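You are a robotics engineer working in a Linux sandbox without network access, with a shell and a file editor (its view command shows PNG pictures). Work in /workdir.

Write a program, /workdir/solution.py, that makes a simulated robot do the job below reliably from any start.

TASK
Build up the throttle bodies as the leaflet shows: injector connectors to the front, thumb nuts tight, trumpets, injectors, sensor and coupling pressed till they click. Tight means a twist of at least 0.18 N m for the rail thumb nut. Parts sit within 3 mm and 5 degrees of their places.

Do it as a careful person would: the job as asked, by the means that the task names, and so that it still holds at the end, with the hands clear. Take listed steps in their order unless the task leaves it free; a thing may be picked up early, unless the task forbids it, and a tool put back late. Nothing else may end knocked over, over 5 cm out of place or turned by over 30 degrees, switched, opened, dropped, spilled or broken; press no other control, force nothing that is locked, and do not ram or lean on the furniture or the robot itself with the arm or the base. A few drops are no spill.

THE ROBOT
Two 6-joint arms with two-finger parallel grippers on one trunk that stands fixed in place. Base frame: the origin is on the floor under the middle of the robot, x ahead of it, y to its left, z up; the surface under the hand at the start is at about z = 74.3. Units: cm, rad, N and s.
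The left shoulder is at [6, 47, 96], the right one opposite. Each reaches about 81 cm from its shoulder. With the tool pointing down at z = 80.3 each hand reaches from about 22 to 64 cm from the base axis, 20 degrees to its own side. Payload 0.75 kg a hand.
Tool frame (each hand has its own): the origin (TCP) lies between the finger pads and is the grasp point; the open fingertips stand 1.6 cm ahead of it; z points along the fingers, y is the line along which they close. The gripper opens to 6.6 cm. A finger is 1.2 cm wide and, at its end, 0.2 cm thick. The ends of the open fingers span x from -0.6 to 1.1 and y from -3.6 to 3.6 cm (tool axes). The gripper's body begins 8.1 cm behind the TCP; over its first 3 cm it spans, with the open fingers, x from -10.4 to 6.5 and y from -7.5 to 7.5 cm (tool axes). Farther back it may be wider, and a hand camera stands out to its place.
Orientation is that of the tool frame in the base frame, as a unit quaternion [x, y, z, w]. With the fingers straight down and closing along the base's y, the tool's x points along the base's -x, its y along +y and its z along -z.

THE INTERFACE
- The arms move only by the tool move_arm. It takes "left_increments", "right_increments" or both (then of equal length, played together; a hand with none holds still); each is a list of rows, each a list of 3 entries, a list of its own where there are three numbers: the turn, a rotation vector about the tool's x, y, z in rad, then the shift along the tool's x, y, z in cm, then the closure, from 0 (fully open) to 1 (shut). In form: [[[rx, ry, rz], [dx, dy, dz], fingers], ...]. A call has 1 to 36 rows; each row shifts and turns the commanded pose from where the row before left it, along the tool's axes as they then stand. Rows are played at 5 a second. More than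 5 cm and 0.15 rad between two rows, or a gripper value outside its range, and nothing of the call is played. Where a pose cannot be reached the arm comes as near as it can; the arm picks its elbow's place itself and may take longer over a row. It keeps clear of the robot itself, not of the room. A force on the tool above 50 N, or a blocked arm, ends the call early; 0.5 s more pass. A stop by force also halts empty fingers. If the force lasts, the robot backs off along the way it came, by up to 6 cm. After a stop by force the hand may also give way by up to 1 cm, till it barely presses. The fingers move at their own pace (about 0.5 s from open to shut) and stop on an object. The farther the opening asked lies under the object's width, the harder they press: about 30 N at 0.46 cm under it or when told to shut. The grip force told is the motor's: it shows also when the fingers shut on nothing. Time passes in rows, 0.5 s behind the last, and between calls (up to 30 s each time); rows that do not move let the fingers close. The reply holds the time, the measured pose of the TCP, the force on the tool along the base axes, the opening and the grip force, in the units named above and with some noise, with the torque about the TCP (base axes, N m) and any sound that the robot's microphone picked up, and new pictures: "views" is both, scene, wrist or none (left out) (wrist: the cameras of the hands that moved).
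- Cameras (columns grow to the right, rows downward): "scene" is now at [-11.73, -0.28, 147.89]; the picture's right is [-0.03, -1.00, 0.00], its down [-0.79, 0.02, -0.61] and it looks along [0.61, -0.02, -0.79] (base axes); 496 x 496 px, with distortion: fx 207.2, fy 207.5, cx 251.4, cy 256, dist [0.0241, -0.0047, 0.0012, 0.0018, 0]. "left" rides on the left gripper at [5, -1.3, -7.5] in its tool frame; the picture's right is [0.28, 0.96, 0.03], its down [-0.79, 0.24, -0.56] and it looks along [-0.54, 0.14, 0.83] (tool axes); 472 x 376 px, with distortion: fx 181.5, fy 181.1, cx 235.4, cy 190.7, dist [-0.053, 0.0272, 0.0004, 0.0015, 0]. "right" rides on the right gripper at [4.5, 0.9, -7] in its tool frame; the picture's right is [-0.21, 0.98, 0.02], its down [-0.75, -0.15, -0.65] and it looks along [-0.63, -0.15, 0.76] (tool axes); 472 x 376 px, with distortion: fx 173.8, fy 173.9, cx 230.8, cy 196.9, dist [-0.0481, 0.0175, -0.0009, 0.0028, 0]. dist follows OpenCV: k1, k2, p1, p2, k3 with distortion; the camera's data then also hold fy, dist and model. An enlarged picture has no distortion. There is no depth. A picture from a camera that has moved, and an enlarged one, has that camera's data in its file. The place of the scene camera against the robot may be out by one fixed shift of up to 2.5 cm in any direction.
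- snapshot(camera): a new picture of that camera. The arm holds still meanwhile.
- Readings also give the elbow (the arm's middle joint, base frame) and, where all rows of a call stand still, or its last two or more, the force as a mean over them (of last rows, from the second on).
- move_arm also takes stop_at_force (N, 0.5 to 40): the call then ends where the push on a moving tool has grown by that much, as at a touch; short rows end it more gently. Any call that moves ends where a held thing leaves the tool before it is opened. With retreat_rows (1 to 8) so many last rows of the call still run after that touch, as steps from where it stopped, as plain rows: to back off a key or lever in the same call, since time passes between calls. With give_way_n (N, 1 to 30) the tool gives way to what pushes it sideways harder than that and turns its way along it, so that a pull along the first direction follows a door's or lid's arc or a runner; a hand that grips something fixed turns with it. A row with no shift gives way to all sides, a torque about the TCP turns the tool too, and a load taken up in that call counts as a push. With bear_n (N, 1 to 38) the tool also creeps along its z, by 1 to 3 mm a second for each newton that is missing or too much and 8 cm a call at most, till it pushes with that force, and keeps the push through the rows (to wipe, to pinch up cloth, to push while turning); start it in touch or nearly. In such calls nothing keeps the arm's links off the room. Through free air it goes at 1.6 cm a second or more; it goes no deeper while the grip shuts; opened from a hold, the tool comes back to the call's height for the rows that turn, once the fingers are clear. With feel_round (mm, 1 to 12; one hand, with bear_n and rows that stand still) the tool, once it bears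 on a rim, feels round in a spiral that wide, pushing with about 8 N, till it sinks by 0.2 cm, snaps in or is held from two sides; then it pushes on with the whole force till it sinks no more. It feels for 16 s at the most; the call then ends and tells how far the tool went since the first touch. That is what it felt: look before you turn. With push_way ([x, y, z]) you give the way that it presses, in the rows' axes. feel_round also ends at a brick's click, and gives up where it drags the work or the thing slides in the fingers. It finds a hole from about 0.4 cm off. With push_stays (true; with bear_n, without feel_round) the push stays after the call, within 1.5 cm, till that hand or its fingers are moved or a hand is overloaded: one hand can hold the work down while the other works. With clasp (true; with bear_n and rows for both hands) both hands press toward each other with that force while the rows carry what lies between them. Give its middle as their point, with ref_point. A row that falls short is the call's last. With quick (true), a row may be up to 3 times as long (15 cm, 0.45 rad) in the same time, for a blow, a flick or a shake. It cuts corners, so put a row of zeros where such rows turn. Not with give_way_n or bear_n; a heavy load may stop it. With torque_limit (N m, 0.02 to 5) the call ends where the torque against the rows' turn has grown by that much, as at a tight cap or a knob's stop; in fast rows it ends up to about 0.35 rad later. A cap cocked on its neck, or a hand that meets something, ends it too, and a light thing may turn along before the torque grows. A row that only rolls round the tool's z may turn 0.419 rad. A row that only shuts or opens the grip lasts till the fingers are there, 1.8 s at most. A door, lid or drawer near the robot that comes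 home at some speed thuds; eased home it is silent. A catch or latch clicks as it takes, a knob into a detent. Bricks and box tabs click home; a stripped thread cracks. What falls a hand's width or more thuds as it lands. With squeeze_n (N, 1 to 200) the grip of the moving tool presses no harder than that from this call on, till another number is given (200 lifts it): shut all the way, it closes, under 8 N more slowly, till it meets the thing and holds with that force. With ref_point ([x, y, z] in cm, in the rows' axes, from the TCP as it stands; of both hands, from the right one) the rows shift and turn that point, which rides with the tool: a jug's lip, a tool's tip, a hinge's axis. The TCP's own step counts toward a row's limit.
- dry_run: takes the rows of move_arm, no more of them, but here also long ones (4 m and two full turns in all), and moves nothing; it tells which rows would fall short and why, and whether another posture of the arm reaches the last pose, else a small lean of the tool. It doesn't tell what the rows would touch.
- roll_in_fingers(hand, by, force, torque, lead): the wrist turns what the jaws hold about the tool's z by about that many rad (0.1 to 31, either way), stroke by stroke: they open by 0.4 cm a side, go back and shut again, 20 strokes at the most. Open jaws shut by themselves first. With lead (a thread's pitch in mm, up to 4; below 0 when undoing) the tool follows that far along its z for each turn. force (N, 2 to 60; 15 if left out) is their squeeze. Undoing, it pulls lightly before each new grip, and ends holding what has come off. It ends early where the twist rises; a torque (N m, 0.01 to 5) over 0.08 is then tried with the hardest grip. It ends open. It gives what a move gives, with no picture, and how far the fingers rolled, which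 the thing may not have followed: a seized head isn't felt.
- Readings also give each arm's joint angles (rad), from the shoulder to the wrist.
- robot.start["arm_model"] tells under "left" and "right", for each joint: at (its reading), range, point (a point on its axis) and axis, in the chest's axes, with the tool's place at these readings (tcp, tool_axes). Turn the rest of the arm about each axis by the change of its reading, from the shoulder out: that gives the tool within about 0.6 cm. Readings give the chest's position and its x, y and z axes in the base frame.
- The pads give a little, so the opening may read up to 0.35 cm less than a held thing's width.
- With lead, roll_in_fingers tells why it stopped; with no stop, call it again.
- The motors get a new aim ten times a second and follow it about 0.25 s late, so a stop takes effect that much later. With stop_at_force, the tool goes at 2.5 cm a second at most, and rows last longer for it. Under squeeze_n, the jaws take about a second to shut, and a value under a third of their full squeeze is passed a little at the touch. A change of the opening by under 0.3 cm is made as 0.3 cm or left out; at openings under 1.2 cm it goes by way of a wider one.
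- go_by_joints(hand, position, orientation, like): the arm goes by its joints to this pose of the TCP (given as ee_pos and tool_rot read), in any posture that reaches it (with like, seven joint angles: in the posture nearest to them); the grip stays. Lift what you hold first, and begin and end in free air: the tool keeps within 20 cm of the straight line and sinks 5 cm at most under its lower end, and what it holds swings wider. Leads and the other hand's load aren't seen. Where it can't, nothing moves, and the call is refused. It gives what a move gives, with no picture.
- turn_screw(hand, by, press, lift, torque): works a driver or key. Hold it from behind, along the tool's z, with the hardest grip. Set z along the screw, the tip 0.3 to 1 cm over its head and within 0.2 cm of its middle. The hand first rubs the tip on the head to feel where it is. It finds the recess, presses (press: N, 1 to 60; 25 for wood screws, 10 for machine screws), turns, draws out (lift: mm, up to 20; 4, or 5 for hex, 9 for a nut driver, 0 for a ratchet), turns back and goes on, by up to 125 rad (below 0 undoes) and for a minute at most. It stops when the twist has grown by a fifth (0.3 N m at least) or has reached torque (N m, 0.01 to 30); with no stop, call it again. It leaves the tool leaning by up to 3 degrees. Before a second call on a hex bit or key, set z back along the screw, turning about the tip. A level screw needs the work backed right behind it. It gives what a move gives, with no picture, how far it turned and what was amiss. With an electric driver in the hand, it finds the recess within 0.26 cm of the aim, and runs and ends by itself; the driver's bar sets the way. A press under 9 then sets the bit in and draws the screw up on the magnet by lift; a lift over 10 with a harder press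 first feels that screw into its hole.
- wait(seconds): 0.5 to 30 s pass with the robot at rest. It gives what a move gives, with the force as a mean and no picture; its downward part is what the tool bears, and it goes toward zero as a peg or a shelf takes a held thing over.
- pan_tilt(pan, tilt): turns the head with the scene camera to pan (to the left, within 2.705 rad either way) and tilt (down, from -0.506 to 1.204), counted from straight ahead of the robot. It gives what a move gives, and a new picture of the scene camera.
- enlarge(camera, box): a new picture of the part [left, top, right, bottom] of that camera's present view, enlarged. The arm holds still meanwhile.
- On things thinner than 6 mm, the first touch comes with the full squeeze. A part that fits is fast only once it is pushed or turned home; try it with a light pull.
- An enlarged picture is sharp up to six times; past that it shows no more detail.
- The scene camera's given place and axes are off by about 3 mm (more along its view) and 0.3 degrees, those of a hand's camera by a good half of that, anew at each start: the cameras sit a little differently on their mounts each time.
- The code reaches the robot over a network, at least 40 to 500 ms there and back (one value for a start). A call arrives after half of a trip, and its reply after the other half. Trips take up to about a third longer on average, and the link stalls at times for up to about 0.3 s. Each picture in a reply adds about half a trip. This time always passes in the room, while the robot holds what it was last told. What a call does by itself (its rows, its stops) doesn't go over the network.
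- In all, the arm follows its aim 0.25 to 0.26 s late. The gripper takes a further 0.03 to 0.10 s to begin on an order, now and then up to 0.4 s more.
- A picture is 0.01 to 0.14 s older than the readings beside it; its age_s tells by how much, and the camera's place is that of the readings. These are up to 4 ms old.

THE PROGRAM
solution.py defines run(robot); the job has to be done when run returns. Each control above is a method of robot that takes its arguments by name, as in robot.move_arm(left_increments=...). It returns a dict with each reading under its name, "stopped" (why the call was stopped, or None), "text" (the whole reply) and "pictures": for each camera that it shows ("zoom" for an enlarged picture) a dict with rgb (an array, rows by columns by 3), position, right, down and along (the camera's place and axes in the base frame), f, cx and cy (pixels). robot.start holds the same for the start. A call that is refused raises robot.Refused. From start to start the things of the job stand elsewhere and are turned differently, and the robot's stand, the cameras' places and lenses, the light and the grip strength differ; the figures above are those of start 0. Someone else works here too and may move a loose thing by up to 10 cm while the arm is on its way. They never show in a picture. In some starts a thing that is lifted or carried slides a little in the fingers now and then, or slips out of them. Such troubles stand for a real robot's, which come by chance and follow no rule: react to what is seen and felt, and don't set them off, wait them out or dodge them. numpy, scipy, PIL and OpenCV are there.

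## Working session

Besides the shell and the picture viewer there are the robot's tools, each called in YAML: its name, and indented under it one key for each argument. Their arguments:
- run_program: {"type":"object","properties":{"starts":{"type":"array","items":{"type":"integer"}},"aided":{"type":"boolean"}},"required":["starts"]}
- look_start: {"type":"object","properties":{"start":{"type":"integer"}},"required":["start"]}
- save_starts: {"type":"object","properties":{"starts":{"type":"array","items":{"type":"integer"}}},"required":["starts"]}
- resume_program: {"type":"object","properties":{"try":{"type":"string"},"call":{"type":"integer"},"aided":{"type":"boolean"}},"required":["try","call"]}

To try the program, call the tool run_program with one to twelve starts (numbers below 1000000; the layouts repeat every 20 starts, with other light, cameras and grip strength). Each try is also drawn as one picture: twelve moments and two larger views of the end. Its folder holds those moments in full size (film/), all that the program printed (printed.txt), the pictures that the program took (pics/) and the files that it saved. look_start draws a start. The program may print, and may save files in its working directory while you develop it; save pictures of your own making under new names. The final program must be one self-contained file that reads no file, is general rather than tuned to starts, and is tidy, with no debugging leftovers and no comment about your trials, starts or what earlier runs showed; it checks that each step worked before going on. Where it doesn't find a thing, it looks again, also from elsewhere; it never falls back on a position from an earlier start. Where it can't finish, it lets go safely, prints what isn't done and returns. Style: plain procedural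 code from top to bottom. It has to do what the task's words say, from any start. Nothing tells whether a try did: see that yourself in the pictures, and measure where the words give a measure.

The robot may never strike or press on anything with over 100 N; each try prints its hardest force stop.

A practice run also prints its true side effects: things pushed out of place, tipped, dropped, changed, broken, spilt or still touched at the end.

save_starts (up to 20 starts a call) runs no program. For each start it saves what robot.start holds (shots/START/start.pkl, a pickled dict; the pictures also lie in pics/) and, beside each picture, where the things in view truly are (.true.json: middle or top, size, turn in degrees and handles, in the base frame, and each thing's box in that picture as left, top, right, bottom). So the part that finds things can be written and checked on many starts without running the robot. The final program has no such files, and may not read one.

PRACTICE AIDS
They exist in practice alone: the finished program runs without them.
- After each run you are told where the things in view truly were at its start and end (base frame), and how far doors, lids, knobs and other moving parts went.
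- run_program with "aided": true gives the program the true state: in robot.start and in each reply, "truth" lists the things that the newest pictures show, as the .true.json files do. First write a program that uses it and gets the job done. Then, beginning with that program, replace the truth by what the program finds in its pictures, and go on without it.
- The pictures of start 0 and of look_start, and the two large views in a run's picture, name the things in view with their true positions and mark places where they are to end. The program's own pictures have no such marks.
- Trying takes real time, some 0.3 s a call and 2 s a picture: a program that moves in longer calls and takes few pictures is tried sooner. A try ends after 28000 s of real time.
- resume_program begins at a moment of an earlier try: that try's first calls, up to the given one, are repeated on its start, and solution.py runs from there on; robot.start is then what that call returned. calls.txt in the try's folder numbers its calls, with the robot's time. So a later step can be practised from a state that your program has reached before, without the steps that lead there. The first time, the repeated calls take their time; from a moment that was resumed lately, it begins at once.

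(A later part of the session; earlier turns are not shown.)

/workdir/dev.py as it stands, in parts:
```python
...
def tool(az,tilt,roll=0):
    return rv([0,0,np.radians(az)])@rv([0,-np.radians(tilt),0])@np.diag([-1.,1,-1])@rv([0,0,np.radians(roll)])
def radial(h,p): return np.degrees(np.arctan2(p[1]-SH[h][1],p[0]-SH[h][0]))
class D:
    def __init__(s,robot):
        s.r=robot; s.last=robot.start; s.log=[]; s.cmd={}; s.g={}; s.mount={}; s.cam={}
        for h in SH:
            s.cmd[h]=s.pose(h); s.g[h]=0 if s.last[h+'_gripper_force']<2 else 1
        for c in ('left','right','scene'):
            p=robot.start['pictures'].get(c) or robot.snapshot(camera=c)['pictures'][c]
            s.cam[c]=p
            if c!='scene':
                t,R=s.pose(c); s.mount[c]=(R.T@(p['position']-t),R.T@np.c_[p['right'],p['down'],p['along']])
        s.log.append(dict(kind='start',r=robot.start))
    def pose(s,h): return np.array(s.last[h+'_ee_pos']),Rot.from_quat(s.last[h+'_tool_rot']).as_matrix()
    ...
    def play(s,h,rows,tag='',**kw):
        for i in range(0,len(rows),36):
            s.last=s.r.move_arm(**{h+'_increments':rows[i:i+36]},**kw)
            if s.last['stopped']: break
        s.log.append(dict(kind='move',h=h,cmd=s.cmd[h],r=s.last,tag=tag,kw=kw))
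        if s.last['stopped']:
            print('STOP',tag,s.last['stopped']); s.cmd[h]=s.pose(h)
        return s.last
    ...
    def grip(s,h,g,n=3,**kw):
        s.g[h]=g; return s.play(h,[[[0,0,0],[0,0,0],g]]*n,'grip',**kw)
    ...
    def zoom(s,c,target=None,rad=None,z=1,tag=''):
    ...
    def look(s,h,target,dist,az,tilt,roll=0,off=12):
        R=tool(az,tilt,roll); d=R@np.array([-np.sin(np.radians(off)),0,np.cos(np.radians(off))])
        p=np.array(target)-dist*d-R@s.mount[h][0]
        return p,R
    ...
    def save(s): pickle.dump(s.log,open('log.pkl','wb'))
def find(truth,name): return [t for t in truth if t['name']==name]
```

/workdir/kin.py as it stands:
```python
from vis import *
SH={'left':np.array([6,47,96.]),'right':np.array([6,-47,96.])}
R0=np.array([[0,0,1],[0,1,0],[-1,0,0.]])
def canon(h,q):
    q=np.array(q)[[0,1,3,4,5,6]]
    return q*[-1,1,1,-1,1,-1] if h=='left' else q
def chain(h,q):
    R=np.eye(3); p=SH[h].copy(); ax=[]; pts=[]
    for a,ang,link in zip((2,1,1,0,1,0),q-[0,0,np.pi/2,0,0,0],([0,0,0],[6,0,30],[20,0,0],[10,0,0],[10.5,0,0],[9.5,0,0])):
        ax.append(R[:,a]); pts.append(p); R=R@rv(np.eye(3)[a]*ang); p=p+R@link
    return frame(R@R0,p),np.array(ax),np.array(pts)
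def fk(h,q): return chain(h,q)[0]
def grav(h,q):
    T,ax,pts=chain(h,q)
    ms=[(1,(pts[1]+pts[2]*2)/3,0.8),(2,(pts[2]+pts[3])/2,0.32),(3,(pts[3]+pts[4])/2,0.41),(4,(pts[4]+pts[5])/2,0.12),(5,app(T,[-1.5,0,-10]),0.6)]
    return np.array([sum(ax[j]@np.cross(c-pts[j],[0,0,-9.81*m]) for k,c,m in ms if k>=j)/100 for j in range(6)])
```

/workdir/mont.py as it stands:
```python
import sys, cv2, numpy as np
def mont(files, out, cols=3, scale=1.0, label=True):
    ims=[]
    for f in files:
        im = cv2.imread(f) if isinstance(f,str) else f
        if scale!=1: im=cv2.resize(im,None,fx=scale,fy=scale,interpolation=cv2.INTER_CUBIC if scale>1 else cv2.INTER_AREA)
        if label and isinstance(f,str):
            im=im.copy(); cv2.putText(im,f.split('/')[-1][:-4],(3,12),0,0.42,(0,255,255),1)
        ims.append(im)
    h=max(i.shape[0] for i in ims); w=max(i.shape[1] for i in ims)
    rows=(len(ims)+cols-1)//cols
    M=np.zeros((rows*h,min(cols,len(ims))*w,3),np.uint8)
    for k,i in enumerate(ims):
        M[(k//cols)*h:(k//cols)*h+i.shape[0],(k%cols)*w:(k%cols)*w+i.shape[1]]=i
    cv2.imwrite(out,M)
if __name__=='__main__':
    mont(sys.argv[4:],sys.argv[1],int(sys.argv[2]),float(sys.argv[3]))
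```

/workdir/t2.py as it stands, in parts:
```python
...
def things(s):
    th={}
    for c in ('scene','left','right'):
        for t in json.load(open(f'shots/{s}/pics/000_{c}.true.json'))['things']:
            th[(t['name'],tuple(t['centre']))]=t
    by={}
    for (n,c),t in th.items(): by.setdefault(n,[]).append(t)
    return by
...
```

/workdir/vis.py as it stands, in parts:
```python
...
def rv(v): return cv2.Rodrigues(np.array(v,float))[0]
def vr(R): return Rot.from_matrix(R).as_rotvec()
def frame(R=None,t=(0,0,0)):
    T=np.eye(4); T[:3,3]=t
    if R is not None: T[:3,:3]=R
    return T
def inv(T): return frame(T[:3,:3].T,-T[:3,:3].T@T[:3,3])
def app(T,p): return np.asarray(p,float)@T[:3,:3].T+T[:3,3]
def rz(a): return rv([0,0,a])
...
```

```bash
cd /workdir; cat >> kin.py <<'EOF'
def ik(h,T):
    w=T[:3,3]-20*T[:3,2]-SH[h]; r=np.hypot(w[0],w[1]); d=np.linalg.norm(w); L1=np.hypot(6,30)
    a1=np.arctan2(w[1],w[0]); up=np.arctan2(w[2],r)
    e1=up+np.arccos(np.clip((d*d+L1*L1-900)/(2*d*L1),-1,1)); e2=up-np.arccos(np.clip((d*d+900-L1*L1)/(60*d),-1,1))
    q2=np.arctan2(30,6)-e1; q3=np.pi/2-e2-q2
    M=(rz(a1)@rv([0,-e2,0])).T@T[:3,:3]@R0.T
    return np.array([a1,q2,q3,np.arctan2(M[1,0],-M[2,0]),np.arccos(np.clip(M[0,0],-1,1)),np.arctan2(M[0,1],M[0,2])])
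EOF
cat > t9.py <<'EOF'
from kin import *; import pickle
np.set_printoptions(suppress=True,precision=1,linewidth=200)
for st in (18,0,6):
  log=pickle.load(open(f'runs/006_start{st}/log.pkl','rb'))
  for h in SH:
    prev=None; X=[]
    for l in log:
        if l['kind']=='move' and l['h']==h:
            if l['r']['stopped']: break
            T=frame(l['cmd'][1],l['cmd'][0]); qc=ik(h,T); q=canon(h,l['r'][h+'_joint angles'])
            if prev is not None and q[4]>0.3 and np.linalg.norm(T[:3,3]-20*T[:3,2]-SH[h])<59:
                Tm=frame(T[:3,:3]@rv(0.1*vr(T[:3,:3].T@prev[:3,:3])),0.9*T[:3,3]+0.1*prev[:3,3])
                X.append((qc-ik(h,Tm),qc-q))
            prev=T
    X=np.array(X)
    for sg in (1,-1):
        print(st,h,sg,[ (np.round(np.percentile(X[sg*X[:,0,j]>0.01,1,j]*1000,[15,50,85]),0).tolist() if (sg*X[:,0,j]>0.01).sum()>2 else None) for j in range(6)])
EOF
python3 t9.py
```

```text
18 left 1 [[-446.0, -88.0, 119.0], [-27.0, 414.0, 808.0], [-850.0, -328.0, 55.0], [-441.0, -25.0, 3520.0], [-370.0, -36.0, 219.0], [-5275.0, -605.0, -77.0]]
18 left -1 [[-531.0, 101.0, 346.0], [-34.0, 270.0, 719.0], [-963.0, -675.0, -175.0], [-603.0, 194.0, 3619.0], [-454.0, -102.0, 134.0], [-5248.0, -465.0, 163.0]]
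18 right 1 [[-201.0, -135.0, -36.0], [-500.0, 5.0, 76.0], None, [170.0, 2612.0, 4908.0], [-777.0, 164.0, 556.0], [-5328.0, -1691.0, -100.0]]
18 right -1 [None, [-490.0, -210.0, 33.0], [-410.0, -180.0, -74.0], [35.0, 1217.0, 4699.0], None, [-5556.0, -3099.0, -344.0]]
0 left 1 [[-163.0, 98.0, 200.0], [-191.0, 75.0, 658.0], [-886.0, -246.0, 117.0], [-179.0, 324.0, 3293.0], [-446.0, 131.0, 470.0], [-5017.0, -1093.0, -177.0]]
0 left -1 [[-1010.0, -256.0, 160.0], [-259.0, -51.0, 236.0], [-1215.0, -717.0, -70.0], [-681.0, 2.0, 3202.0], [-438.0, 204.0, 387.0], [-5235.0, -1489.0, -271.0]]
0 right 1 [[-77.0, 54.0, 758.0], [-403.0, -57.0, 146.0], [-63.0, 157.0, 561.0], [-203.0, 4.0, 3885.0], [-548.0, 94.0, 587.0], [-4174.0, 0.0, 2687.0]]
0 right -1 [[-176.0, 169.0, 361.0], [-459.0, -174.0, -25.0], [-491.0, 211.0, 898.0], [-1399.0, 151.0, 4028.0], [-86.0, 113.0, 411.0], [-2453.0, 474.0, 1191.0]]
6 left 1 [[-83.0, 21.0, 155.0], [-215.0, 122.0, 532.0], [-642.0, -84.0, 567.0], [224.0, 1076.0, 2943.0], [-499.0, -109.0, 293.0], [-4807.0, -1400.0, -802.0]]
6 left -1 [[-628.0, -344.0, -6.0], [-274.0, -46.0, 303.0], [-972.0, -523.0, 4.0], [-246.0, 181.0, 2953.0], [-664.0, -457.0, 322.0], [-4873.0, -1775.0, -1003.0]]
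6 right 1 [[436.0, 1663.0, 2529.0], [13.0, 370.0, 813.0], [-153.0, 102.0, 316.0], [-866.0, -134.0, 848.0], [-439.0, -126.0, 173.0], [-1236.0, 1198.0, 2995.0]]
6 right -1 [[-599.0, 997.0, 1331.0], [-60.0, 157.0, 569.0], [-635.0, -359.0, 35.0], [-1369.0, 24.0, 3664.0], [-592.0, -34.0, 414.0], [-1872.0, 840.0, 1254.0]]
```

```bash
cd /workdir; cat > t9b.py <<'EOF'
from kin import *; import pickle
np.set_printoptions(suppress=True,precision=2,linewidth=200)
for st in (18,0,6):
  log=pickle.load(open(f'runs/006_start{st}/log.pkl','rb')); base=set(log[0]['r'])|{'left_mean force','right_mean force'}
  for h in SH:
    n=0
    for i,l in enumerate(log):
        if l['kind']=='move' and l['h']==h:
            ex={k:v for k,v in l['r'].items() if k not in base and 'allow' not in k}
            T=frame(l['cmd'][1],l['cmd'][0])
            if ex:
                print(st,h,i,T[:3,3]-l['r'][h+'_ee_pos'],ik(h,T),canon(h,l['r'][h+'_joint angles']),ex); n+=1
                if n>1: break
EOF
python3 t9b.py
```

```text
18 left 15 [-2.01 -3.96  0.57] [-0.66  0.15  2.35  1.76  0.65 -2.35] [-0.25  0.11  2.44 -3.03  0.36  3.06] {'left hand out of reach, approached as far as the arm can': 'row 5 (row 5: joint 4, 6 at its end (1 is at the shoulder); short by 1.1 cm and 0.105 rad)'}
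18 left 19 [ 5.56 -1.59  5.01] [-0.27  0.31  1.58 -0.01  0.99  0.03] [-0.22  0.1   2.33 -2.34  0.14  2.46] {'left hand out of reach, approached as far as the arm can': "row 2 (row 2: the arm can't take that pose from this posture; short by 1.1 cm and 0.087 rad)"}
18 right 125 [-0.17 -5.5   0.91] [-0.51  0.17  2.31  1.68  0.68 -2.31] [-0.05  0.1   2.47 -2.97  0.37  3.05] {'right hand out of reach, approached as far as the arm can': 'row 4 (row 4: joint 6 at its end (1 is at the shoulder); short by 0.6 cm and 0.052 rad)'}
18 right 129 [ 5.53 -1.67  5.47] [-0.11  0.28  1.62  0.01  0.98 -0.03] [-0.02  0.08  2.36 -2.3   0.15  2.45] {'right hand out of reach, approached as far as the arm can': "row 2 (row 2: the arm can't take that pose from this posture; short by 1.0 cm and 0.087 rad)"}
0 left 15 [-1.43 -3.91  0.89] [-0.5   0.32  2.03  1.63  0.57 -2.1 ] [-0.2   0.28  2.12 -3.06  0.2   3.06] {'left hand out of reach, approached as far as the arm can': 'row 5 (row 5: joint 4, 6 at its end (1 is at the shoulder); short by 1.1 cm and 0.105 rad)'}
0 left 19 [ 6.1  -1.09  5.6 ] [-0.2   0.6   1.08 -0.01  1.2   0.03] [-0.18  0.29  2.06 -2.46  0.09  2.5 ] {'left hand out of reach, approached as far as the arm can': "row 1 (row 1: the arm can't take that pose from this posture; short by 0.4 cm and 0.035 rad)"}
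0 right 125 [ 1.38 -5.23  0.91] [-0.18  0.31  2.04  1.57  0.62 -2.09] [ 0.19  0.23  2.2  -2.99  0.24  3.04] {'right hand out of reach, approached as far as the arm can': 'row 4 (row 4: joint 4, 6 at its end (1 is at the shoulder); short by 0.4 cm and 0.035 rad)'}
0 right 129 [6.31 0.38 6.04] [ 0.16  0.52  1.2   0.01  1.16 -0.02] [ 0.2   0.23  2.15 -2.51  0.11  2.6 ] {'right hand out of reach, approached as far as the arm can': "row 1 (row 1: the arm can't take that pose from this posture; short by 0.3 cm and 0.035 rad)"}
6 left 15 [-2.8  -3.55  0.88] [-0.81  0.37  1.91  1.52  0.56 -1.96] [-0.52  0.33  2.   -3.05  0.14  3.06] {'left hand out of reach, approached as far as the arm can': 'row 5 (row 5: joint 4, 6 at its end (1 is at the shoulder); short by 1.1 cm and 0.105 rad)'}
6 left 19 [ 5.97 -3.18  5.98] [-0.52  0.74  0.8  -0.    1.34  0.02] [-0.51  0.33  1.99 -2.83  0.08  2.85] {'left hand out of reach, approached as far as the arm can': "row 1 (row 1: the arm can't take that pose from this posture; short by 1.0 cm and 0.087 rad)"}
6 right 125 [ 0.57 -5.34  0.  ] [-0.64 -0.14  2.66  1.5   0.84 -2.35] [ 0.08 -0.36  2.85 -2.99  0.31  3.05] {'right hand out of reach, approached as far as the arm can': 'row 4 (row 4: joint 6 at its end (1 is at the shoulder); short by 0.4 cm and 0.035 rad)'}
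6 right 126 [ 0.46 -5.46 -3.09] [-0.64  0.09  2.69  1.74  0.85 -2.7 ] [ 0.1  -0.23  2.88 -2.99  0.48  3.06] {'right hand out of reach, approached as far as the arm can': 'row 2 (row 2: joint 6 at its end (1 is at the shoulder); short by 2.6 cm and 0.017 rad)'}
```

```bash
cd /workdir; cat > dev2.py <<'EOF'
from kin import *
import dev, pickle
from dev import tool, radial, find
class D2(dev.D):
    def __init__(s,robot):
        super().__init__(robot); s.qc={h:s.q(h) for h in SH}; s.base=set(robot.start)
    def T(s,h): p,R=s.pose(h); return frame(R,p)
    def q(s,h): return ik(h,s.T(h))
    def drive(s,h,qs,g=None,step=3.5,tag='',**kw):
        if g is not None: s.g[h]=g
        rows=[]; q0=s.qc[h]
        for q in qs:
            n=1
            while True:
                Ts=[fk(h,q0+(q-q0)*i/n) for i in range(n+1)]; Ds=[inv(a)@b for a,b in zip(Ts,Ts[1:])]
                if max(np.linalg.norm(d[:3,3]) for d in Ds)<=step and max(np.linalg.norm(vr(d[:3,:3])) for d in Ds)<0.14 and abs(q-q0).max()/n<0.2: break
                n+=1
            rows+=[[vr(d[:3,:3]).tolist(),d[:3,3].tolist(),s.g[h]] for d in Ds]; q0=q
        s.qc[h]=q0; T=fk(h,q0); s.cmd[h]=(T[:3,3],T[:3,:3])
        r=s.play(h,rows,tag,**kw); s.log[-1]['qc']=q0
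        ex={k:v for k,v in r.items() if k not in s.base and 'allow' not in k and 'mean' not in k}
        if ex: print(tag,ex)
        if r['stopped'] or any('out of reach' in k for k in ex): s.qc[h]=s.q(h)
        return r
    def to(s,h,p,R,hold=1,**kw): return s.drive(h,[ik(h,frame(R,p))]*(1+hold),**kw)
    def line(s,h,p,R=None,step=1,hold=1,**kw):
        T=fk(h,s.qc[h]); R=T[:3,:3] if R is None else R; n=max(1,int(np.ceil(np.linalg.norm(p-T[:3,3])/step)))
        return s.drive(h,[ik(h,frame(T[:3,:3]@rv(vr(T[:3,:3].T@R)*min(i/n,1)),T[:3,3]+(p-T[:3,3])*min(i/n,1))) for i in range(1,n+1+hold)],**kw)
EOF
cat > solution.py <<'EOF'
import sys; sys.path.insert(0,'/workdir')
from dev2 import *
np.set_printoptions(suppress=True,precision=2,linewidth=200)
def run(robot):
    d=D2(robot); T=robot.start['truth']; X=[]
    try:
        d.to('left',[35,50,100],tool(0,0)); d.to('right',[35,-55,100],tool(0,0))
        rng=np.random.default_rng(0)
        for h in SH:
            for k in range(14):
                az=rng.uniform(0,45)*(-1 if h=='left' else 1); r=rng.uniform(35,59); R=tool(az+rng.uniform(-20,20),rng.uniform(0,30),rng.uniform(-40,40))
                p=SH[h]+[r*np.cos(np.radians(az)),r*np.sin(np.radians(az)),10]+20*R[:,2]
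                q0=d.qc[h]; d.to(h,p,R,hold=2); q=d.qc[h]; e0=q-d.q(h); p0=d.T(h)[:3,3]-p
                A=np.array([.004,.014,.011,.004,.004,.004])
                d.drive(h,[q+a*A for a in (1.5,1.5,-1.3,-1.3,1.1,1.1,-.9,-.9,.7,.7,-.5,-.5,0)]); e1=q-d.q(h); p1=d.T(h)[:3,3]-p
                X.append((h,q0,q,e0,e1,p0,p1,d.last[h+'_contact_force'],q-canon(h,d.last[h+'_joint angles'])))
            d.to(h,[35,50 if h=='left' else -55,100],tool(0,0))
        pickle.dump(X,open('X.pkl','wb'))
        d.to('left',[30,15,88],tool(-50,0))
        for g in (0,0.3,0.6,0.8,1,0):
            d.grip('left',g); d.zoom('left',tag='fing'); print(g,d.last['left_finger_gap'],d.last['left_gripper_force'])
        c=np.array([28,5,100.])
        p,R=d.look('right',c+[0,0,7],33,67,68,off=20); print(ik('right',frame(R,p)))
        d.to('right',p,R)
        for roll in (-23,67,157,-113):
            d.to('left',c,tool(-roll-46,0)); print(d.qc['left']); d.zoom('right',c+[0,0,7],rad=12,tag='shape'); d.zoom('scene',c+[0,0,7],rad=15,tag='shape')
        d.to('left',[35,50,100],tool(0,0))
        b=find(T,'throttle body bank')[0]; B=frame(rz(np.radians(b['yaw'])),[*b['centre'][:2],b['foot_top_z'][0]]); s=b['size'][0]/30
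        p=app(B,np.array([7.5,2.15,7.5])*s); R=tool(radial('right',p),20)
        d.to('right',p+[0,0,8],R,g=1); d.line('right',p+[4,0,8]); d.line('right',p+[4,0,0],stop_at_force=15)
        for k in range(8):
            r=d.line('right',p+[3-0.7*k,0,0],views='scene'); print(r['right_ee_pos'],r['right_contact_force'],[(t['centre'],t['yaw']) for t in find(r['truth'],'throttle body bank')])
        d.line('right',p+[3,0,0]); d.line('right',p+[3,0,10])
    finally: d.save()
EOF
```

```text
(no output)
```

run_program:
  starts: [18,0]
  aided: true

```text
start 18: the program ran to its end; ended at 260 s after 100 calls; force stops 0; side effects: none; picture: runs/007_start18/film.png
truly, at the start (base frame, cm): trumpet seal ring middle [36.2, -4.8, 73.6]; trumpet seal ring middle [31.4, -38.0, 73.6]; trumpet seal ring middle [68.7, -22.9, 73.6]; fuel rail middle [32.9, 37.2, 74.8], turned -180.0 degrees; short intake trumpet middle [59.7, -36.3, 75.2], turned 104.0 degrees; green injector middle [54.9, 27.4, 76.5], turned -84.0 degrees; long intake trumpet middle [56.3, -51.1, 76.3], turned 95.0 degrees; green injector middle [55.4, 22.6, 76.5], turned -84.0 degrees; short intake trumpet middle [54.6, -28.5, 75.2], turned -63.0 degrees; green injector middle [55.9, 17.8, 76.5], turned -84.0 degrees; air pressure sensor middle [55.0, 32.2, 75.9], turned -84.0 degrees; fuel coupling middle [40.7, 29.9, 74.1], turned 44.0 degrees; rail thumb nut middle [34.6, 15.2, 74.0], turned 48.0 degrees; rail thumb nut middle [44.6, 13.6, 74.0], turned 116.0 degrees; throttle body bank middle [52.6, -5.7, 78.4], turned -61.0 degrees
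truly, at the end (base frame, cm): trumpet seal ring middle [36.2, -4.8, 73.6]; trumpet seal ring middle [31.4, -38.0, 73.6]; trumpet seal ring middle [68.7, -22.9, 73.6]; fuel rail middle [32.9, 37.2, 74.8], turned -180.0 degrees; short intake trumpet middle [59.7, -36.3, 75.2], turned 104.0 degrees; green injector middle [54.9, 27.4, 76.5], turned -84.0 degrees; long intake trumpet middle [56.3, -51.1, 76.3], turned 95.0 degrees; green injector middle [55.4, 22.6, 76.5], turned -84.0 degrees; short intake trumpet middle [54.6, -28.5, 75.2], turned -63.0 degrees; green injector middle [55.9, 17.8, 76.5], turned -84.0 degrees; air pressure sensor middle [55.0, 32.2, 75.9], turned -84.0 degrees; fuel coupling middle [40.7, 29.9, 74.1], turned 44.0 degrees; rail thumb nut middle [34.6, 15.2, 74.0], turned 48.0 degrees; rail thumb nut middle [44.6, 13.6, 74.0], turned 116.0 degrees; throttle body bank middle [51.9, -5.7, 78.4], turned -63.0 degrees; throttle body leaflet middle [85.1, -8.5, 85.5], turned -87.0 degrees
0 6.59 0.0
0.3 4.59 0.1
0.6 2.59 0.0
0.8 1.3 0.1
1 0.0 26.1
0 6.59 0.0
[ 1.09 -0.74  2.47  0.3   0.24 -0.32]
[-1.09  0.41  1.2   0.    1.53 -0.69]
[-1.09  0.41  1.2   0.    1.53  0.88]
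[-1.09  0.41  1.2   0.    1.53  2.45]
[-1.09  0.41  1.2   0.    1.53 -2.26]
 {'right hand out of reach, approached as far as the arm can': 'row 6 (row 6: joint 2 at its end (1 is at the shoulder); short by 0.3 cm and 0.0 rad)'}
[61.68, -11.48, 80.02] [22.5, 10.5, 1.0] [([52.6, -5.7, 78.4], -61.0)]
[61.24, -11.97, 80.12] [21.0, 7.6, 2.1] [([52.6, -5.7, 78.4], -61.0)]
[60.8, -12.35, 80.14] [23.5, 8.7, 1.6] [([52.5, -5.7, 78.4], -61.0)]
[60.34, -12.58, 80.31] [25.5, 8.4, 0.7] [([52.4, -5.8, 78.4], -62.0)]
[59.89, -12.79, 80.48] [25.2, 6.9, 2.7] [([52.2, -5.8, 78.4], -63.0)]
[59.33, -12.98, 80.54] [24.4, 4.5, 1.9] [([52.1, -5.9, 78.4], -63.0)]
[58.75, -13.18, 80.56] [22.2, 1.3, 3.4] [([52.0, -5.9, 78.4], -63.0)]
[58.21, -13.35, 80.52] [24.0, 3.2, 1.1] [([51.8, -5.9, 78.4], -64.0)]

start 0: the program ran to its end; ended at 237 s after 100 calls; force stops 0; side effects: none; picture: runs/007_start0/film.png
truly, at the start (base frame, cm): trumpet seal ring middle [40.7, 5.3, 74.6]; trumpet seal ring middle [24.9, -37.9, 74.6]; trumpet seal ring middle [32.3, -4.1, 74.6]; fuel rail middle [56.9, 43.4, 75.9], turned 64.0 degrees; short intake trumpet middle [62.2, -26.8, 76.3], turned -129.0 degrees; green injector middle [63.2, 29.1, 77.5], turned -96.0 degrees; long intake trumpet middle [63.3, -36.7, 77.3], turned 50.0 degrees; green injector middle [62.7, 24.4, 77.5], turned -96.0 degrees; short intake trumpet middle [51.6, -32.9, 76.3], turned 64.0 degrees; green injector middle [62.2, 19.7, 77.5], turned -96.0 degrees; air pressure sensor middle [64.2, 33.8, 76.9], turned -96.0 degrees; fuel coupling middle [42.2, 16.5, 76.0], turned 89.0 degrees; rail thumb nut middle [54.9, 24.4, 75.0], turned 119.0 degrees; rail thumb nut middle [45.1, 25.2, 75.0], turned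 102.0 degrees; throttle body bank middle [53.4, -1.1, 79.4], turned -125.0 degrees
truly, at the end (base frame, cm): trumpet seal ring middle [40.7, 5.3, 74.6]; trumpet seal ring middle [24.9, -37.9, 74.6]; trumpet seal ring middle [32.3, -4.1, 74.6]; fuel rail middle [56.9, 43.4, 75.9], turned 64.0 degrees; short intake trumpet middle [62.2, -26.8, 76.3], turned -129.0 degrees; green injector middle [63.2, 29.1, 77.5], turned -96.0 degrees; long intake trumpet middle [63.3, -36.7, 77.3], turned 50.0 degrees; green injector middle [62.7, 24.4, 77.5], turned -96.0 degrees; short intake trumpet middle [51.6, -32.9, 76.3], turned 64.0 degrees; green injector middle [62.2, 19.7, 77.5], turned -96.0 degrees; air pressure sensor middle [64.2, 33.8, 76.9], turned -96.0 degrees; fuel coupling middle [42.2, 16.5, 76.0], turned 89.0 degrees; rail thumb nut middle [54.9, 24.4, 75.0], turned 119.0 degrees; rail thumb nut middle [45.1, 25.2, 75.0], turned 102.0 degrees; throttle body bank middle [50.4, -1.0, 79.4], turned -134.0 degrees; throttle body leaflet middle [81.8, 2.0, 87.6], turned -101.0 degrees
0 6.6 0.1
0.3 4.59 0.1
0.6 2.58 0.1
0.8 1.29 0.1
1 0.0 23.6
0 6.6 0.0
[ 1.09 -0.77  2.49  0.3   0.24 -0.32]
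[-1.09  0.41  1.2   0.    1.53 -0.69]
[-1.09  0.41  1.2   0.    1.53  0.88]
[-1.09  0.41  1.2   0.    1.53  2.45]
[-1.09  0.41  1.2   0.    1.53 -2.26]
[54.48, -8.45, 81.65] [17.6, 10.8, 2.8] [([53.2, -1.2, 79.4], -126.0)]
[54.02, -8.57, 81.68] [16.5, 9.3, 2.1] [([52.9, -1.3, 79.4], -126.0)]
[53.3, -8.63, 81.7] [17.1, 8.7, 3.4] [([52.4, -1.3, 79.4], -128.0)]
[52.7, -8.82, 81.74] [16.5, 8.1, 3.8] [([52.1, -1.3, 79.4], -129.0)]
[51.84, -8.64, 81.7] [14.6, 7.6, 2.2] [([51.5, -1.1, 79.4], -131.0)]
[51.3, -8.84, 81.74] [15.9, 7.6, 2.4] [([51.2, -1.1, 79.4], -132.0)]
[50.59, -8.72, 81.73] [15.8, 7.7, 2.1] [([50.8, -1.0, 79.4], -133.0)]
[49.99, -8.82, 81.77] [15.3, 6.8, 2.5] [([50.4, -1.0, 79.4], -134.0)]
```

```bash
cd /workdir; cat > t10.py <<'EOF'
import pickle, numpy as np
from mont import mont
np.set_printoptions(suppress=True,precision=1,linewidth=200)
for st in (18,0):
    X=pickle.load(open(f'runs/007_start{st}/X.pkl','rb'))
    for h in ('left','right'):
        S=[x for x in X if x[0]==h]; sg=np.array([np.sign(x[2]-x[1]) for x in S]); e0=np.array([x[3] for x in S])*1000; e1=np.array([x[4] for x in S])*1000
        print(st,h,'fric',np.median(e0*sg,0),(e0*sg).std(0),'after',e1.mean(0),e1.std(0),'mm',10*np.sqrt(np.mean([x[5]**2 for x in S],0)),10*np.sqrt(np.mean([x[6]**2 for x in S],0)),'F',np.std([x[7] for x in S],0))
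log=pickle.load(open('runs/007_start0/log.pkl','rb'))
mont([l['pic']['rgb'][:,:,::-1] for l in log if l.get('tag')=='shape' and l['c']=='right']+[l['pic']['rgb'][:,:,::-1] for l in log if l.get('tag')=='shape' and l['c']=='scene']+[l['pic']['rgb'][:,:,::-1] for l in log if l.get('tag')=='fing'][1:5],'tmp/a.png',4)
EOF
python3 t10.py
```

```text
18 left fric [ 3.5 12.9  2.3  2.9  1.3  2.5] [ 2.8 12.7  9.7 10.5  8.8  7.9] after [ -0.8 -12.2   4.9   6.2  -3.   -4.7] [ 2.3  9.1 10.1  7.1  6.   5.4] mm [1.6 2.6 7.5] [1.2 1.4 6.2] F [4.  1.5 1.1]
18 right fric [ 1.7 11.5  5.8 13.2  5.   2.1] [ 2.4 16.5 12.1 14.8  8.5 10.1] after [ -0.5 -15.7   2.6 -13.6  -1.2   8. ] [1.4 7.1 5.6 5.1 3.6 4.8] mm [2.2 2.7 9.2] [2.1 2.  9.2] F [4.  2.  1.2]
0 left fric [2.  5.2 3.5 1.5 2.5 4.4] [ 2.2 13.9 13.   8.4 10.8  6.5] after [ -1.5 -10.2  -0.1   7.8  -2.7  -5.2] [1.9 3.9 5.9 4.9 3.3 4.4] mm [1.7 1.8 6.4] [2.1 1.3 6.4] F [4.  2.  1.4]
0 right fric [ 3.  11.2  3.9 12.4  1.5  2.1] [ 2.6 10.9  5.3 13.9  3.5  9.4] after [  1.8 -10.8  -2.9 -14.1   1.7   8.4] [1.3 5.8 4.  7.6 2.7 8.3] mm [2.2 1.7 8. ] [1.9 1.2 8.1] F [3.6 2.9 1. ]
```

View /workdir/tmp/a.png

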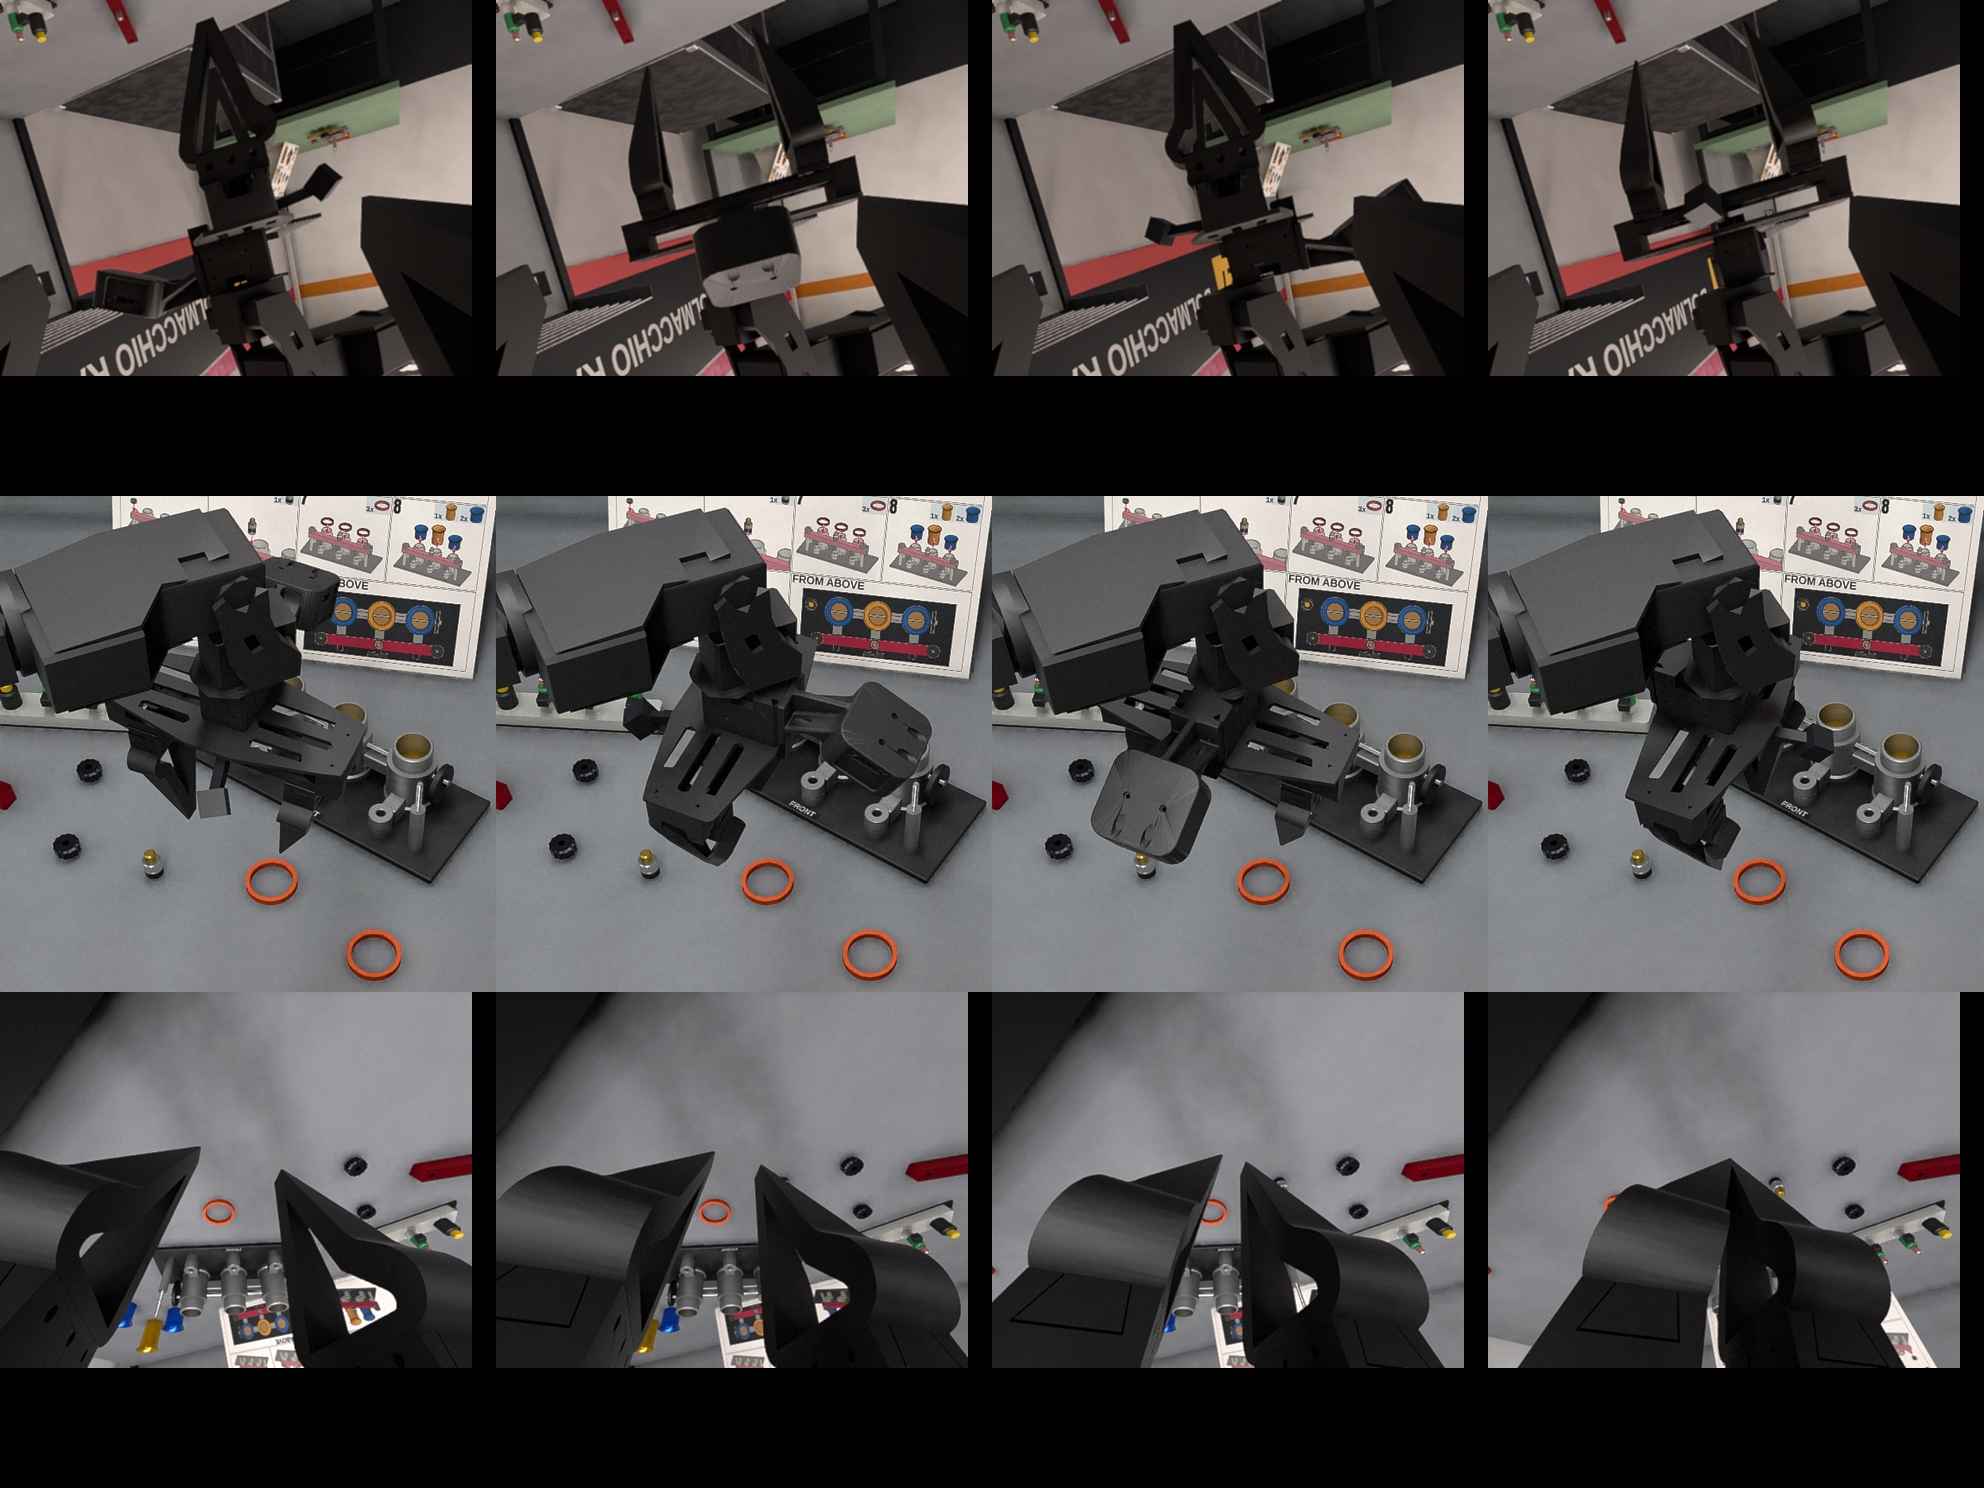

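```bash
cd /workdir
cat > vis.py <<'EOF'
import numpy as np, cv2
from scipy.spatial import ConvexHull
from scipy.spatial.transform import Rotation as Rot
def rv(v): return cv2.Rodrigues(np.array(v,float))[0]
def vr(R): return Rot.from_matrix(R).as_rotvec()
def frame(R=None,t=(0,0,0)):
    T=np.eye(4); T[:3,3]=t
    if R is not None: T[:3,:3]=R
    return T
def inv(T): return frame(T[:3,:3].T,-T[:3,:3].T@T[:3,3])
def app(T,p): return np.asarray(p,float)@T[:3,:3].T+T[:3,3]
def rz(a): return rv([0,0,a])
def camT(p): 
    R=np.c_[p['right'],p['down'],p['along']]; u,_,v=np.linalg.svd(R); return frame(u@v,p['position'])
def pix(pic,q):
    z=np.maximum(q[...,2],1e-3)
    return np.stack([pic['cx']+pic['f']*q[...,0]/z,pic['cy']+pic['f']*q[...,1]/z],-1)
def nudge(d,pivot):
    R=rv(d[3:6]); return frame(R,pivot-R@pivot+d[:3])
ALL=[(0,1),(2,3),(4,5),(6,7),(1,3),(5,7),(1,5),(3,7),(0,2),(4,6),(0,4),(2,6)]
def box(lo,hi,n=12,T=np.eye(4)):
    return block(app(T,[[x,y,z] for x in (lo[0],hi[0]) for y in (lo[1],hi[1]) for z in (lo[2],hi[2])]),ALL[:n])
def block(c,e): return (np.array(c,float),e,np.unique(np.round(ConvexHull(c).equations,5),axis=0))
def hidden(model,P,eye):
    D=eye-P; L=np.linalg.norm(D,axis=1)[:,None]; D=D/L
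    out=np.zeros(len(P),bool)
    if model['lathes']:
        if 'cones' not in model: model['cones']=np.array([(x,y,a[0],a[1],b[0],b[1]+(1e-3 if abs(a[1]-b[1])<1e-3 else 0)) for x,y,p in model['lathes'] for a,b in zip(p,p[1:])]).T
        x,y,r0,z0,r1,z1=model['cones']; px,py,pz=P[:,:1]-x,P[:,1:2]-y,P[:,2:]-z0
        k=(r1-r0)/(z1-z0); e=r0-0.004+k*pz; g=k*D[:,2:]
        a=D[:,:1]**2+D[:,1:2]**2-g*g+1e-12; b=px*D[:,:1]+py*D[:,1:2]-e*g; disc=b*b-a*(px*px+py*py-e*e); sq=np.sqrt(np.maximum(disc,0))
        for t in ((-b+sq)/a,(-b-sq)/a):
            u=(pz+t*D[:,2:])/(z1-z0)
            out|=((disc>0)&(t>0.06)&(t<L)&(u>0)&(u<1)).any(1)
    for c,e,pl in model['blocks']:
        den=D@pl[:,:3].T+1e-12; t=-(P@pl[:,:3].T+pl[:,3]+0.005)/den
        tn=np.where(den<0,t,-1e9).max(1); tf=np.where(den>0,t,1e9).min(1)
        out|=(tf>tn)&(tf>0.03)&(tn<L[:,0])
    return out
def edges(model,eye,gap,counts=None):
    P=[];T=[];ID=[];k=0; cnt=[]
    def num(length,least):
        n=counts[len(cnt)] if counts is not None else max(least,int(length/gap))
        cnt.append(n); return n
    def line(a,b):
        a=np.array(a,float);b=np.array(b,float);l=np.linalg.norm(b-a);n=num(l,0)
        u=(np.arange(n)+.5)/max(n,1); P.append(a+u[:,None]*(b-a)); T.append(np.tile((b-a)/max(l,1e-9),(n,1)))
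    for x,y,prof in model['lathes']:
        for r,z,*f in prof:
            if r>0 and not f:
                n=num(2*np.pi*r,12); a=np.arange(n)*2*np.pi/n
                P.append(np.c_[x+r*np.cos(a),y+r*np.sin(a),np.full(n,z)]); T.append(np.c_[-np.sin(a),np.cos(a),np.zeros(n)])
        d=np.hypot(eye[0]-x,eye[1]-y); az=np.arctan2(eye[1]-y,eye[0]-x)
        for (r0,z0,*_),(r1,z1,*_) in zip(prof,prof[1:]):
            if z1>z0+1e-3:
                c=(r0+(r1-r0)/(z1-z0)*(eye[2]-z0))/d
                for sg in (1,-1):
                    a=az+sg*np.arccos(np.clip(c,-1,1)); u=np.array([np.cos(a),np.sin(a)])
                    A=[x+r0*u[0],y+r0*u[1],z0]
                    line(A,[x+r1*u[0],y+r1*u[1],z1] if abs(c)<1 else A)
    for c,e,pl in model['blocks']:
        for i,j in e: line(c[i],c[j])
    return np.vstack(P),np.vstack(T),cnt
def grads(pic,sig=1.0):
    key=('g',sig)
    if key not in pic:
        im=np.log(cv2.GaussianBlur(pic['rgb'].astype(np.float32),(0,0),sig)+30)
        pic[key]=(cv2.Sobel(im,cv2.CV_32F,1,0,scale=sig/8),cv2.Sobel(im,cv2.CV_32F,0,1,scale=sig/8))
    return pic[key]
def samples(pic,model,C,s=1,px=4):
    eye=inv(C)[:3,3]/s
    gap=px*max(C[2,3],3)/s/pic['f']
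    P,T,cnt=edges(model,eye,gap)
    q=app(C,P*s); uv=pix(pic,q); t=pix(pic,app(C,(P+0.01*T)*s))-uv; l=np.linalg.norm(t,axis=1)+1e-9
    H,W=pic['rgb'].shape[:2]
    ok=(q[:,2]>1)&(uv[:,0]>2)&(uv[:,0]<W-3)&(uv[:,1]>2)&(uv[:,1]<H-3)&(l>0.25*0.01*s*pic['f']/np.maximum(q[:,2],1))
    ok[ok]=~hidden(model,P[ok],eye)
    for m,Co in pic.get('occ',[]): ok[ok]=~hidden(m,app(inv(Co),q[ok]),inv(Co)[:3,3])
    n=np.c_[t[:,1],-t[:,0]]/l[:,None]
    return P[ok],uv[ok],n[ok],(eye,gap,cnt,ok)
def across(pic,uv,n,reach,sig=1.0):
    gx,gy=grads(pic,sig); o=np.arange(-reach,reach+.01,0.5)
    X=(uv[:,0,None]+o*n[:,0,None]).astype(np.float32); Y=(uv[:,1,None]+o*n[:,1,None]).astype(np.float32)
    a=cv2.remap(gx,X,Y,cv2.INTER_CUBIC); b=cv2.remap(gy,X,Y,cv2.INTER_CUBIC)
    gn=np.linalg.norm(a*n[:,0,None,None]+b*n[:,1,None,None],axis=2); gt=np.linalg.norm(a*n[:,1,None,None]-b*n[:,0,None,None],axis=2)
    return o,gn,gt
def match(pic,uv,n,reach,sig=1.0):
    o,gn,gt=across(pic,uv,n,reach,sig)
    pk=np.zeros(gn.shape,bool); pk[:,1:-1]=(gn[:,1:-1]>=gn[:,:-2])&(gn[:,1:-1]>gn[:,2:])
    pk&=(gn>0.025)&(gt<0.5*gn)
    sc=pk*gn/(gn+0.08)*np.exp(-0.5*(o/(0.6*reach))**2)
    j=np.clip(sc.argmax(1),1,len(o)-2); i=np.arange(len(uv))
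    a,b,c=gn[i,j-1],gn[i,j],gn[i,j+1]
    off=o[j]+0.25*np.clip((a-c)/np.minimum(a-2*b+c,-1e-9),-1,1)
    return off,pk[i,j]*b/(b+0.08)
def omaps(pic,sig,spread):
    gx,gy=grads(pic,sig); M=[]
    for k in range(8):
        c,s=np.cos(k*np.pi/8),np.sin(k*np.pi/8)
        gn=np.sqrt(((gx*c+gy*s)**2).sum(2)); gt=np.sqrt(((gx*s-gy*c)**2).sum(2))
        m=np.maximum(gn-1.5*gt-0.01,0); m=(m/(m+0.05)).astype(np.float32)
        m=cv2.GaussianBlur(m,(0,0),spread)
        M.append(m-0.7*cv2.blur(m,(25,25)))
    return np.array(M)
def search(pic,M,uv,n,reach,step):
    k=np.round(np.arctan2(n[:,1],n[:,0])/(np.pi/8)).astype(int)%8
    r=int(reach); Mp=np.pad(M,((0,0),(r,r),(r,r))); S=0
    for (u,v),kk in zip(np.round(uv).astype(int),k):
        S=S+Mp[kk,v:v+2*r+1:step,u:u+2*r+1:step]
    j=np.unravel_index(np.argmax(S),S.shape)
    return np.array([j[1]*step-r,j[0]*step-r],float),S.max()/len(uv)
def fit(pic,model,C,s=1,reaches=(8,6,4,3,2,2),px=4,damp=[1,1,1,400,400,400.]):
    for reach in reaches:
        P,uv,n,_=samples(pic,model,C,s,px)
        off,w=match(pic,uv,n,reach)
        q=app(C,P*s); pv=q.mean(0)
        J=np.stack([((pix(pic,app(nudge(e*1e-4,pv),q))-uv)*n).sum(1)/1e-4 for e in np.eye(6)],1)
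        d=np.zeros(6)
        for it in range(6):
            r=off-J@d; ww=w/(1+(r/(0.25*reach*(2 if it<2 else 1)))**2)**2
            A=J.T@(J*ww[:,None])+np.diag(damp); d=np.linalg.solve(A,J.T@(ww*off))
        C=nudge(d,pv)@C
    return C,np.mean((w>0)&(abs(r)<1)),A
def draw(pic,model,C,s=1,up=2,px=3,im=None,col=(0,255,0)):
    if im is None: im=cv2.resize(pic['rgb'][:,:,::-1],None,fx=up,fy=up,interpolation=cv2.INTER_CUBIC)
    P,uv,n,_=samples(pic,model,C,s,px)
    for u,v in (uv+.5)*up-.5: cv2.circle(im,(int(round(u*8)),int(round(v*8))),5,col,-1,cv2.LINE_AA,3)
    return im
EOF
cat > models.py <<'EOF'
from vis import *
FP=dict(xa=0.65,xb=-0.15,zt=1.6,y0=0.0,t0=0.12,xc=2.6,xe=-1.6,yi=0.1,yo=1.7)
def fingers(p,gap):
    g=type('o',(),p); B=[]
    for sg in (1,-1):
        c=[(g.xe,g.yi,-3),(g.xb,g.y0,g.zt),(g.xe,g.yo,-3),(g.xb,g.y0+g.t0,g.zt),(g.xc,g.yi,-3),(g.xa,g.y0,g.zt),(g.xc,g.yo,-3),(g.xa,g.y0+g.t0,g.zt)]
        B.append(block([(x,sg*(y+gap/2),z) for x,y,z in c],[(0,1),(6,7),(1,5),(4,5)]))
    return dict(lathes=[],blocks=B)
EOF
cat > t11.py <<'EOF'
from models import *; import pickle; from mont import mont
V=[]
for st in (18,0):
  for l in pickle.load(open(f'runs/007_start{st}/log.pkl','rb')):
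    if l.get('tag')=='fing':
        r=l['r'];T=frame(Rot.from_quat(r['left_tool_rot']).as_matrix(),r['left_ee_pos']); V.append(dict(pic=l['pic'],C=inv(camT(l['pic']))@T,gap=r['left_finger_gap']))
def br(v):
    p=dict(v['pic']); p['rgb']=(255*(p['rgb']/255.)**0.5).astype(np.uint8); return draw(p,fingers(FP,v['gap']),v['C'],1,2)[200:]
mont([br(V[i]) for i in (0,2,6,8)],'tmp/a.png',2)
EOF
python3 t11.py
```

```text
(no output)
```

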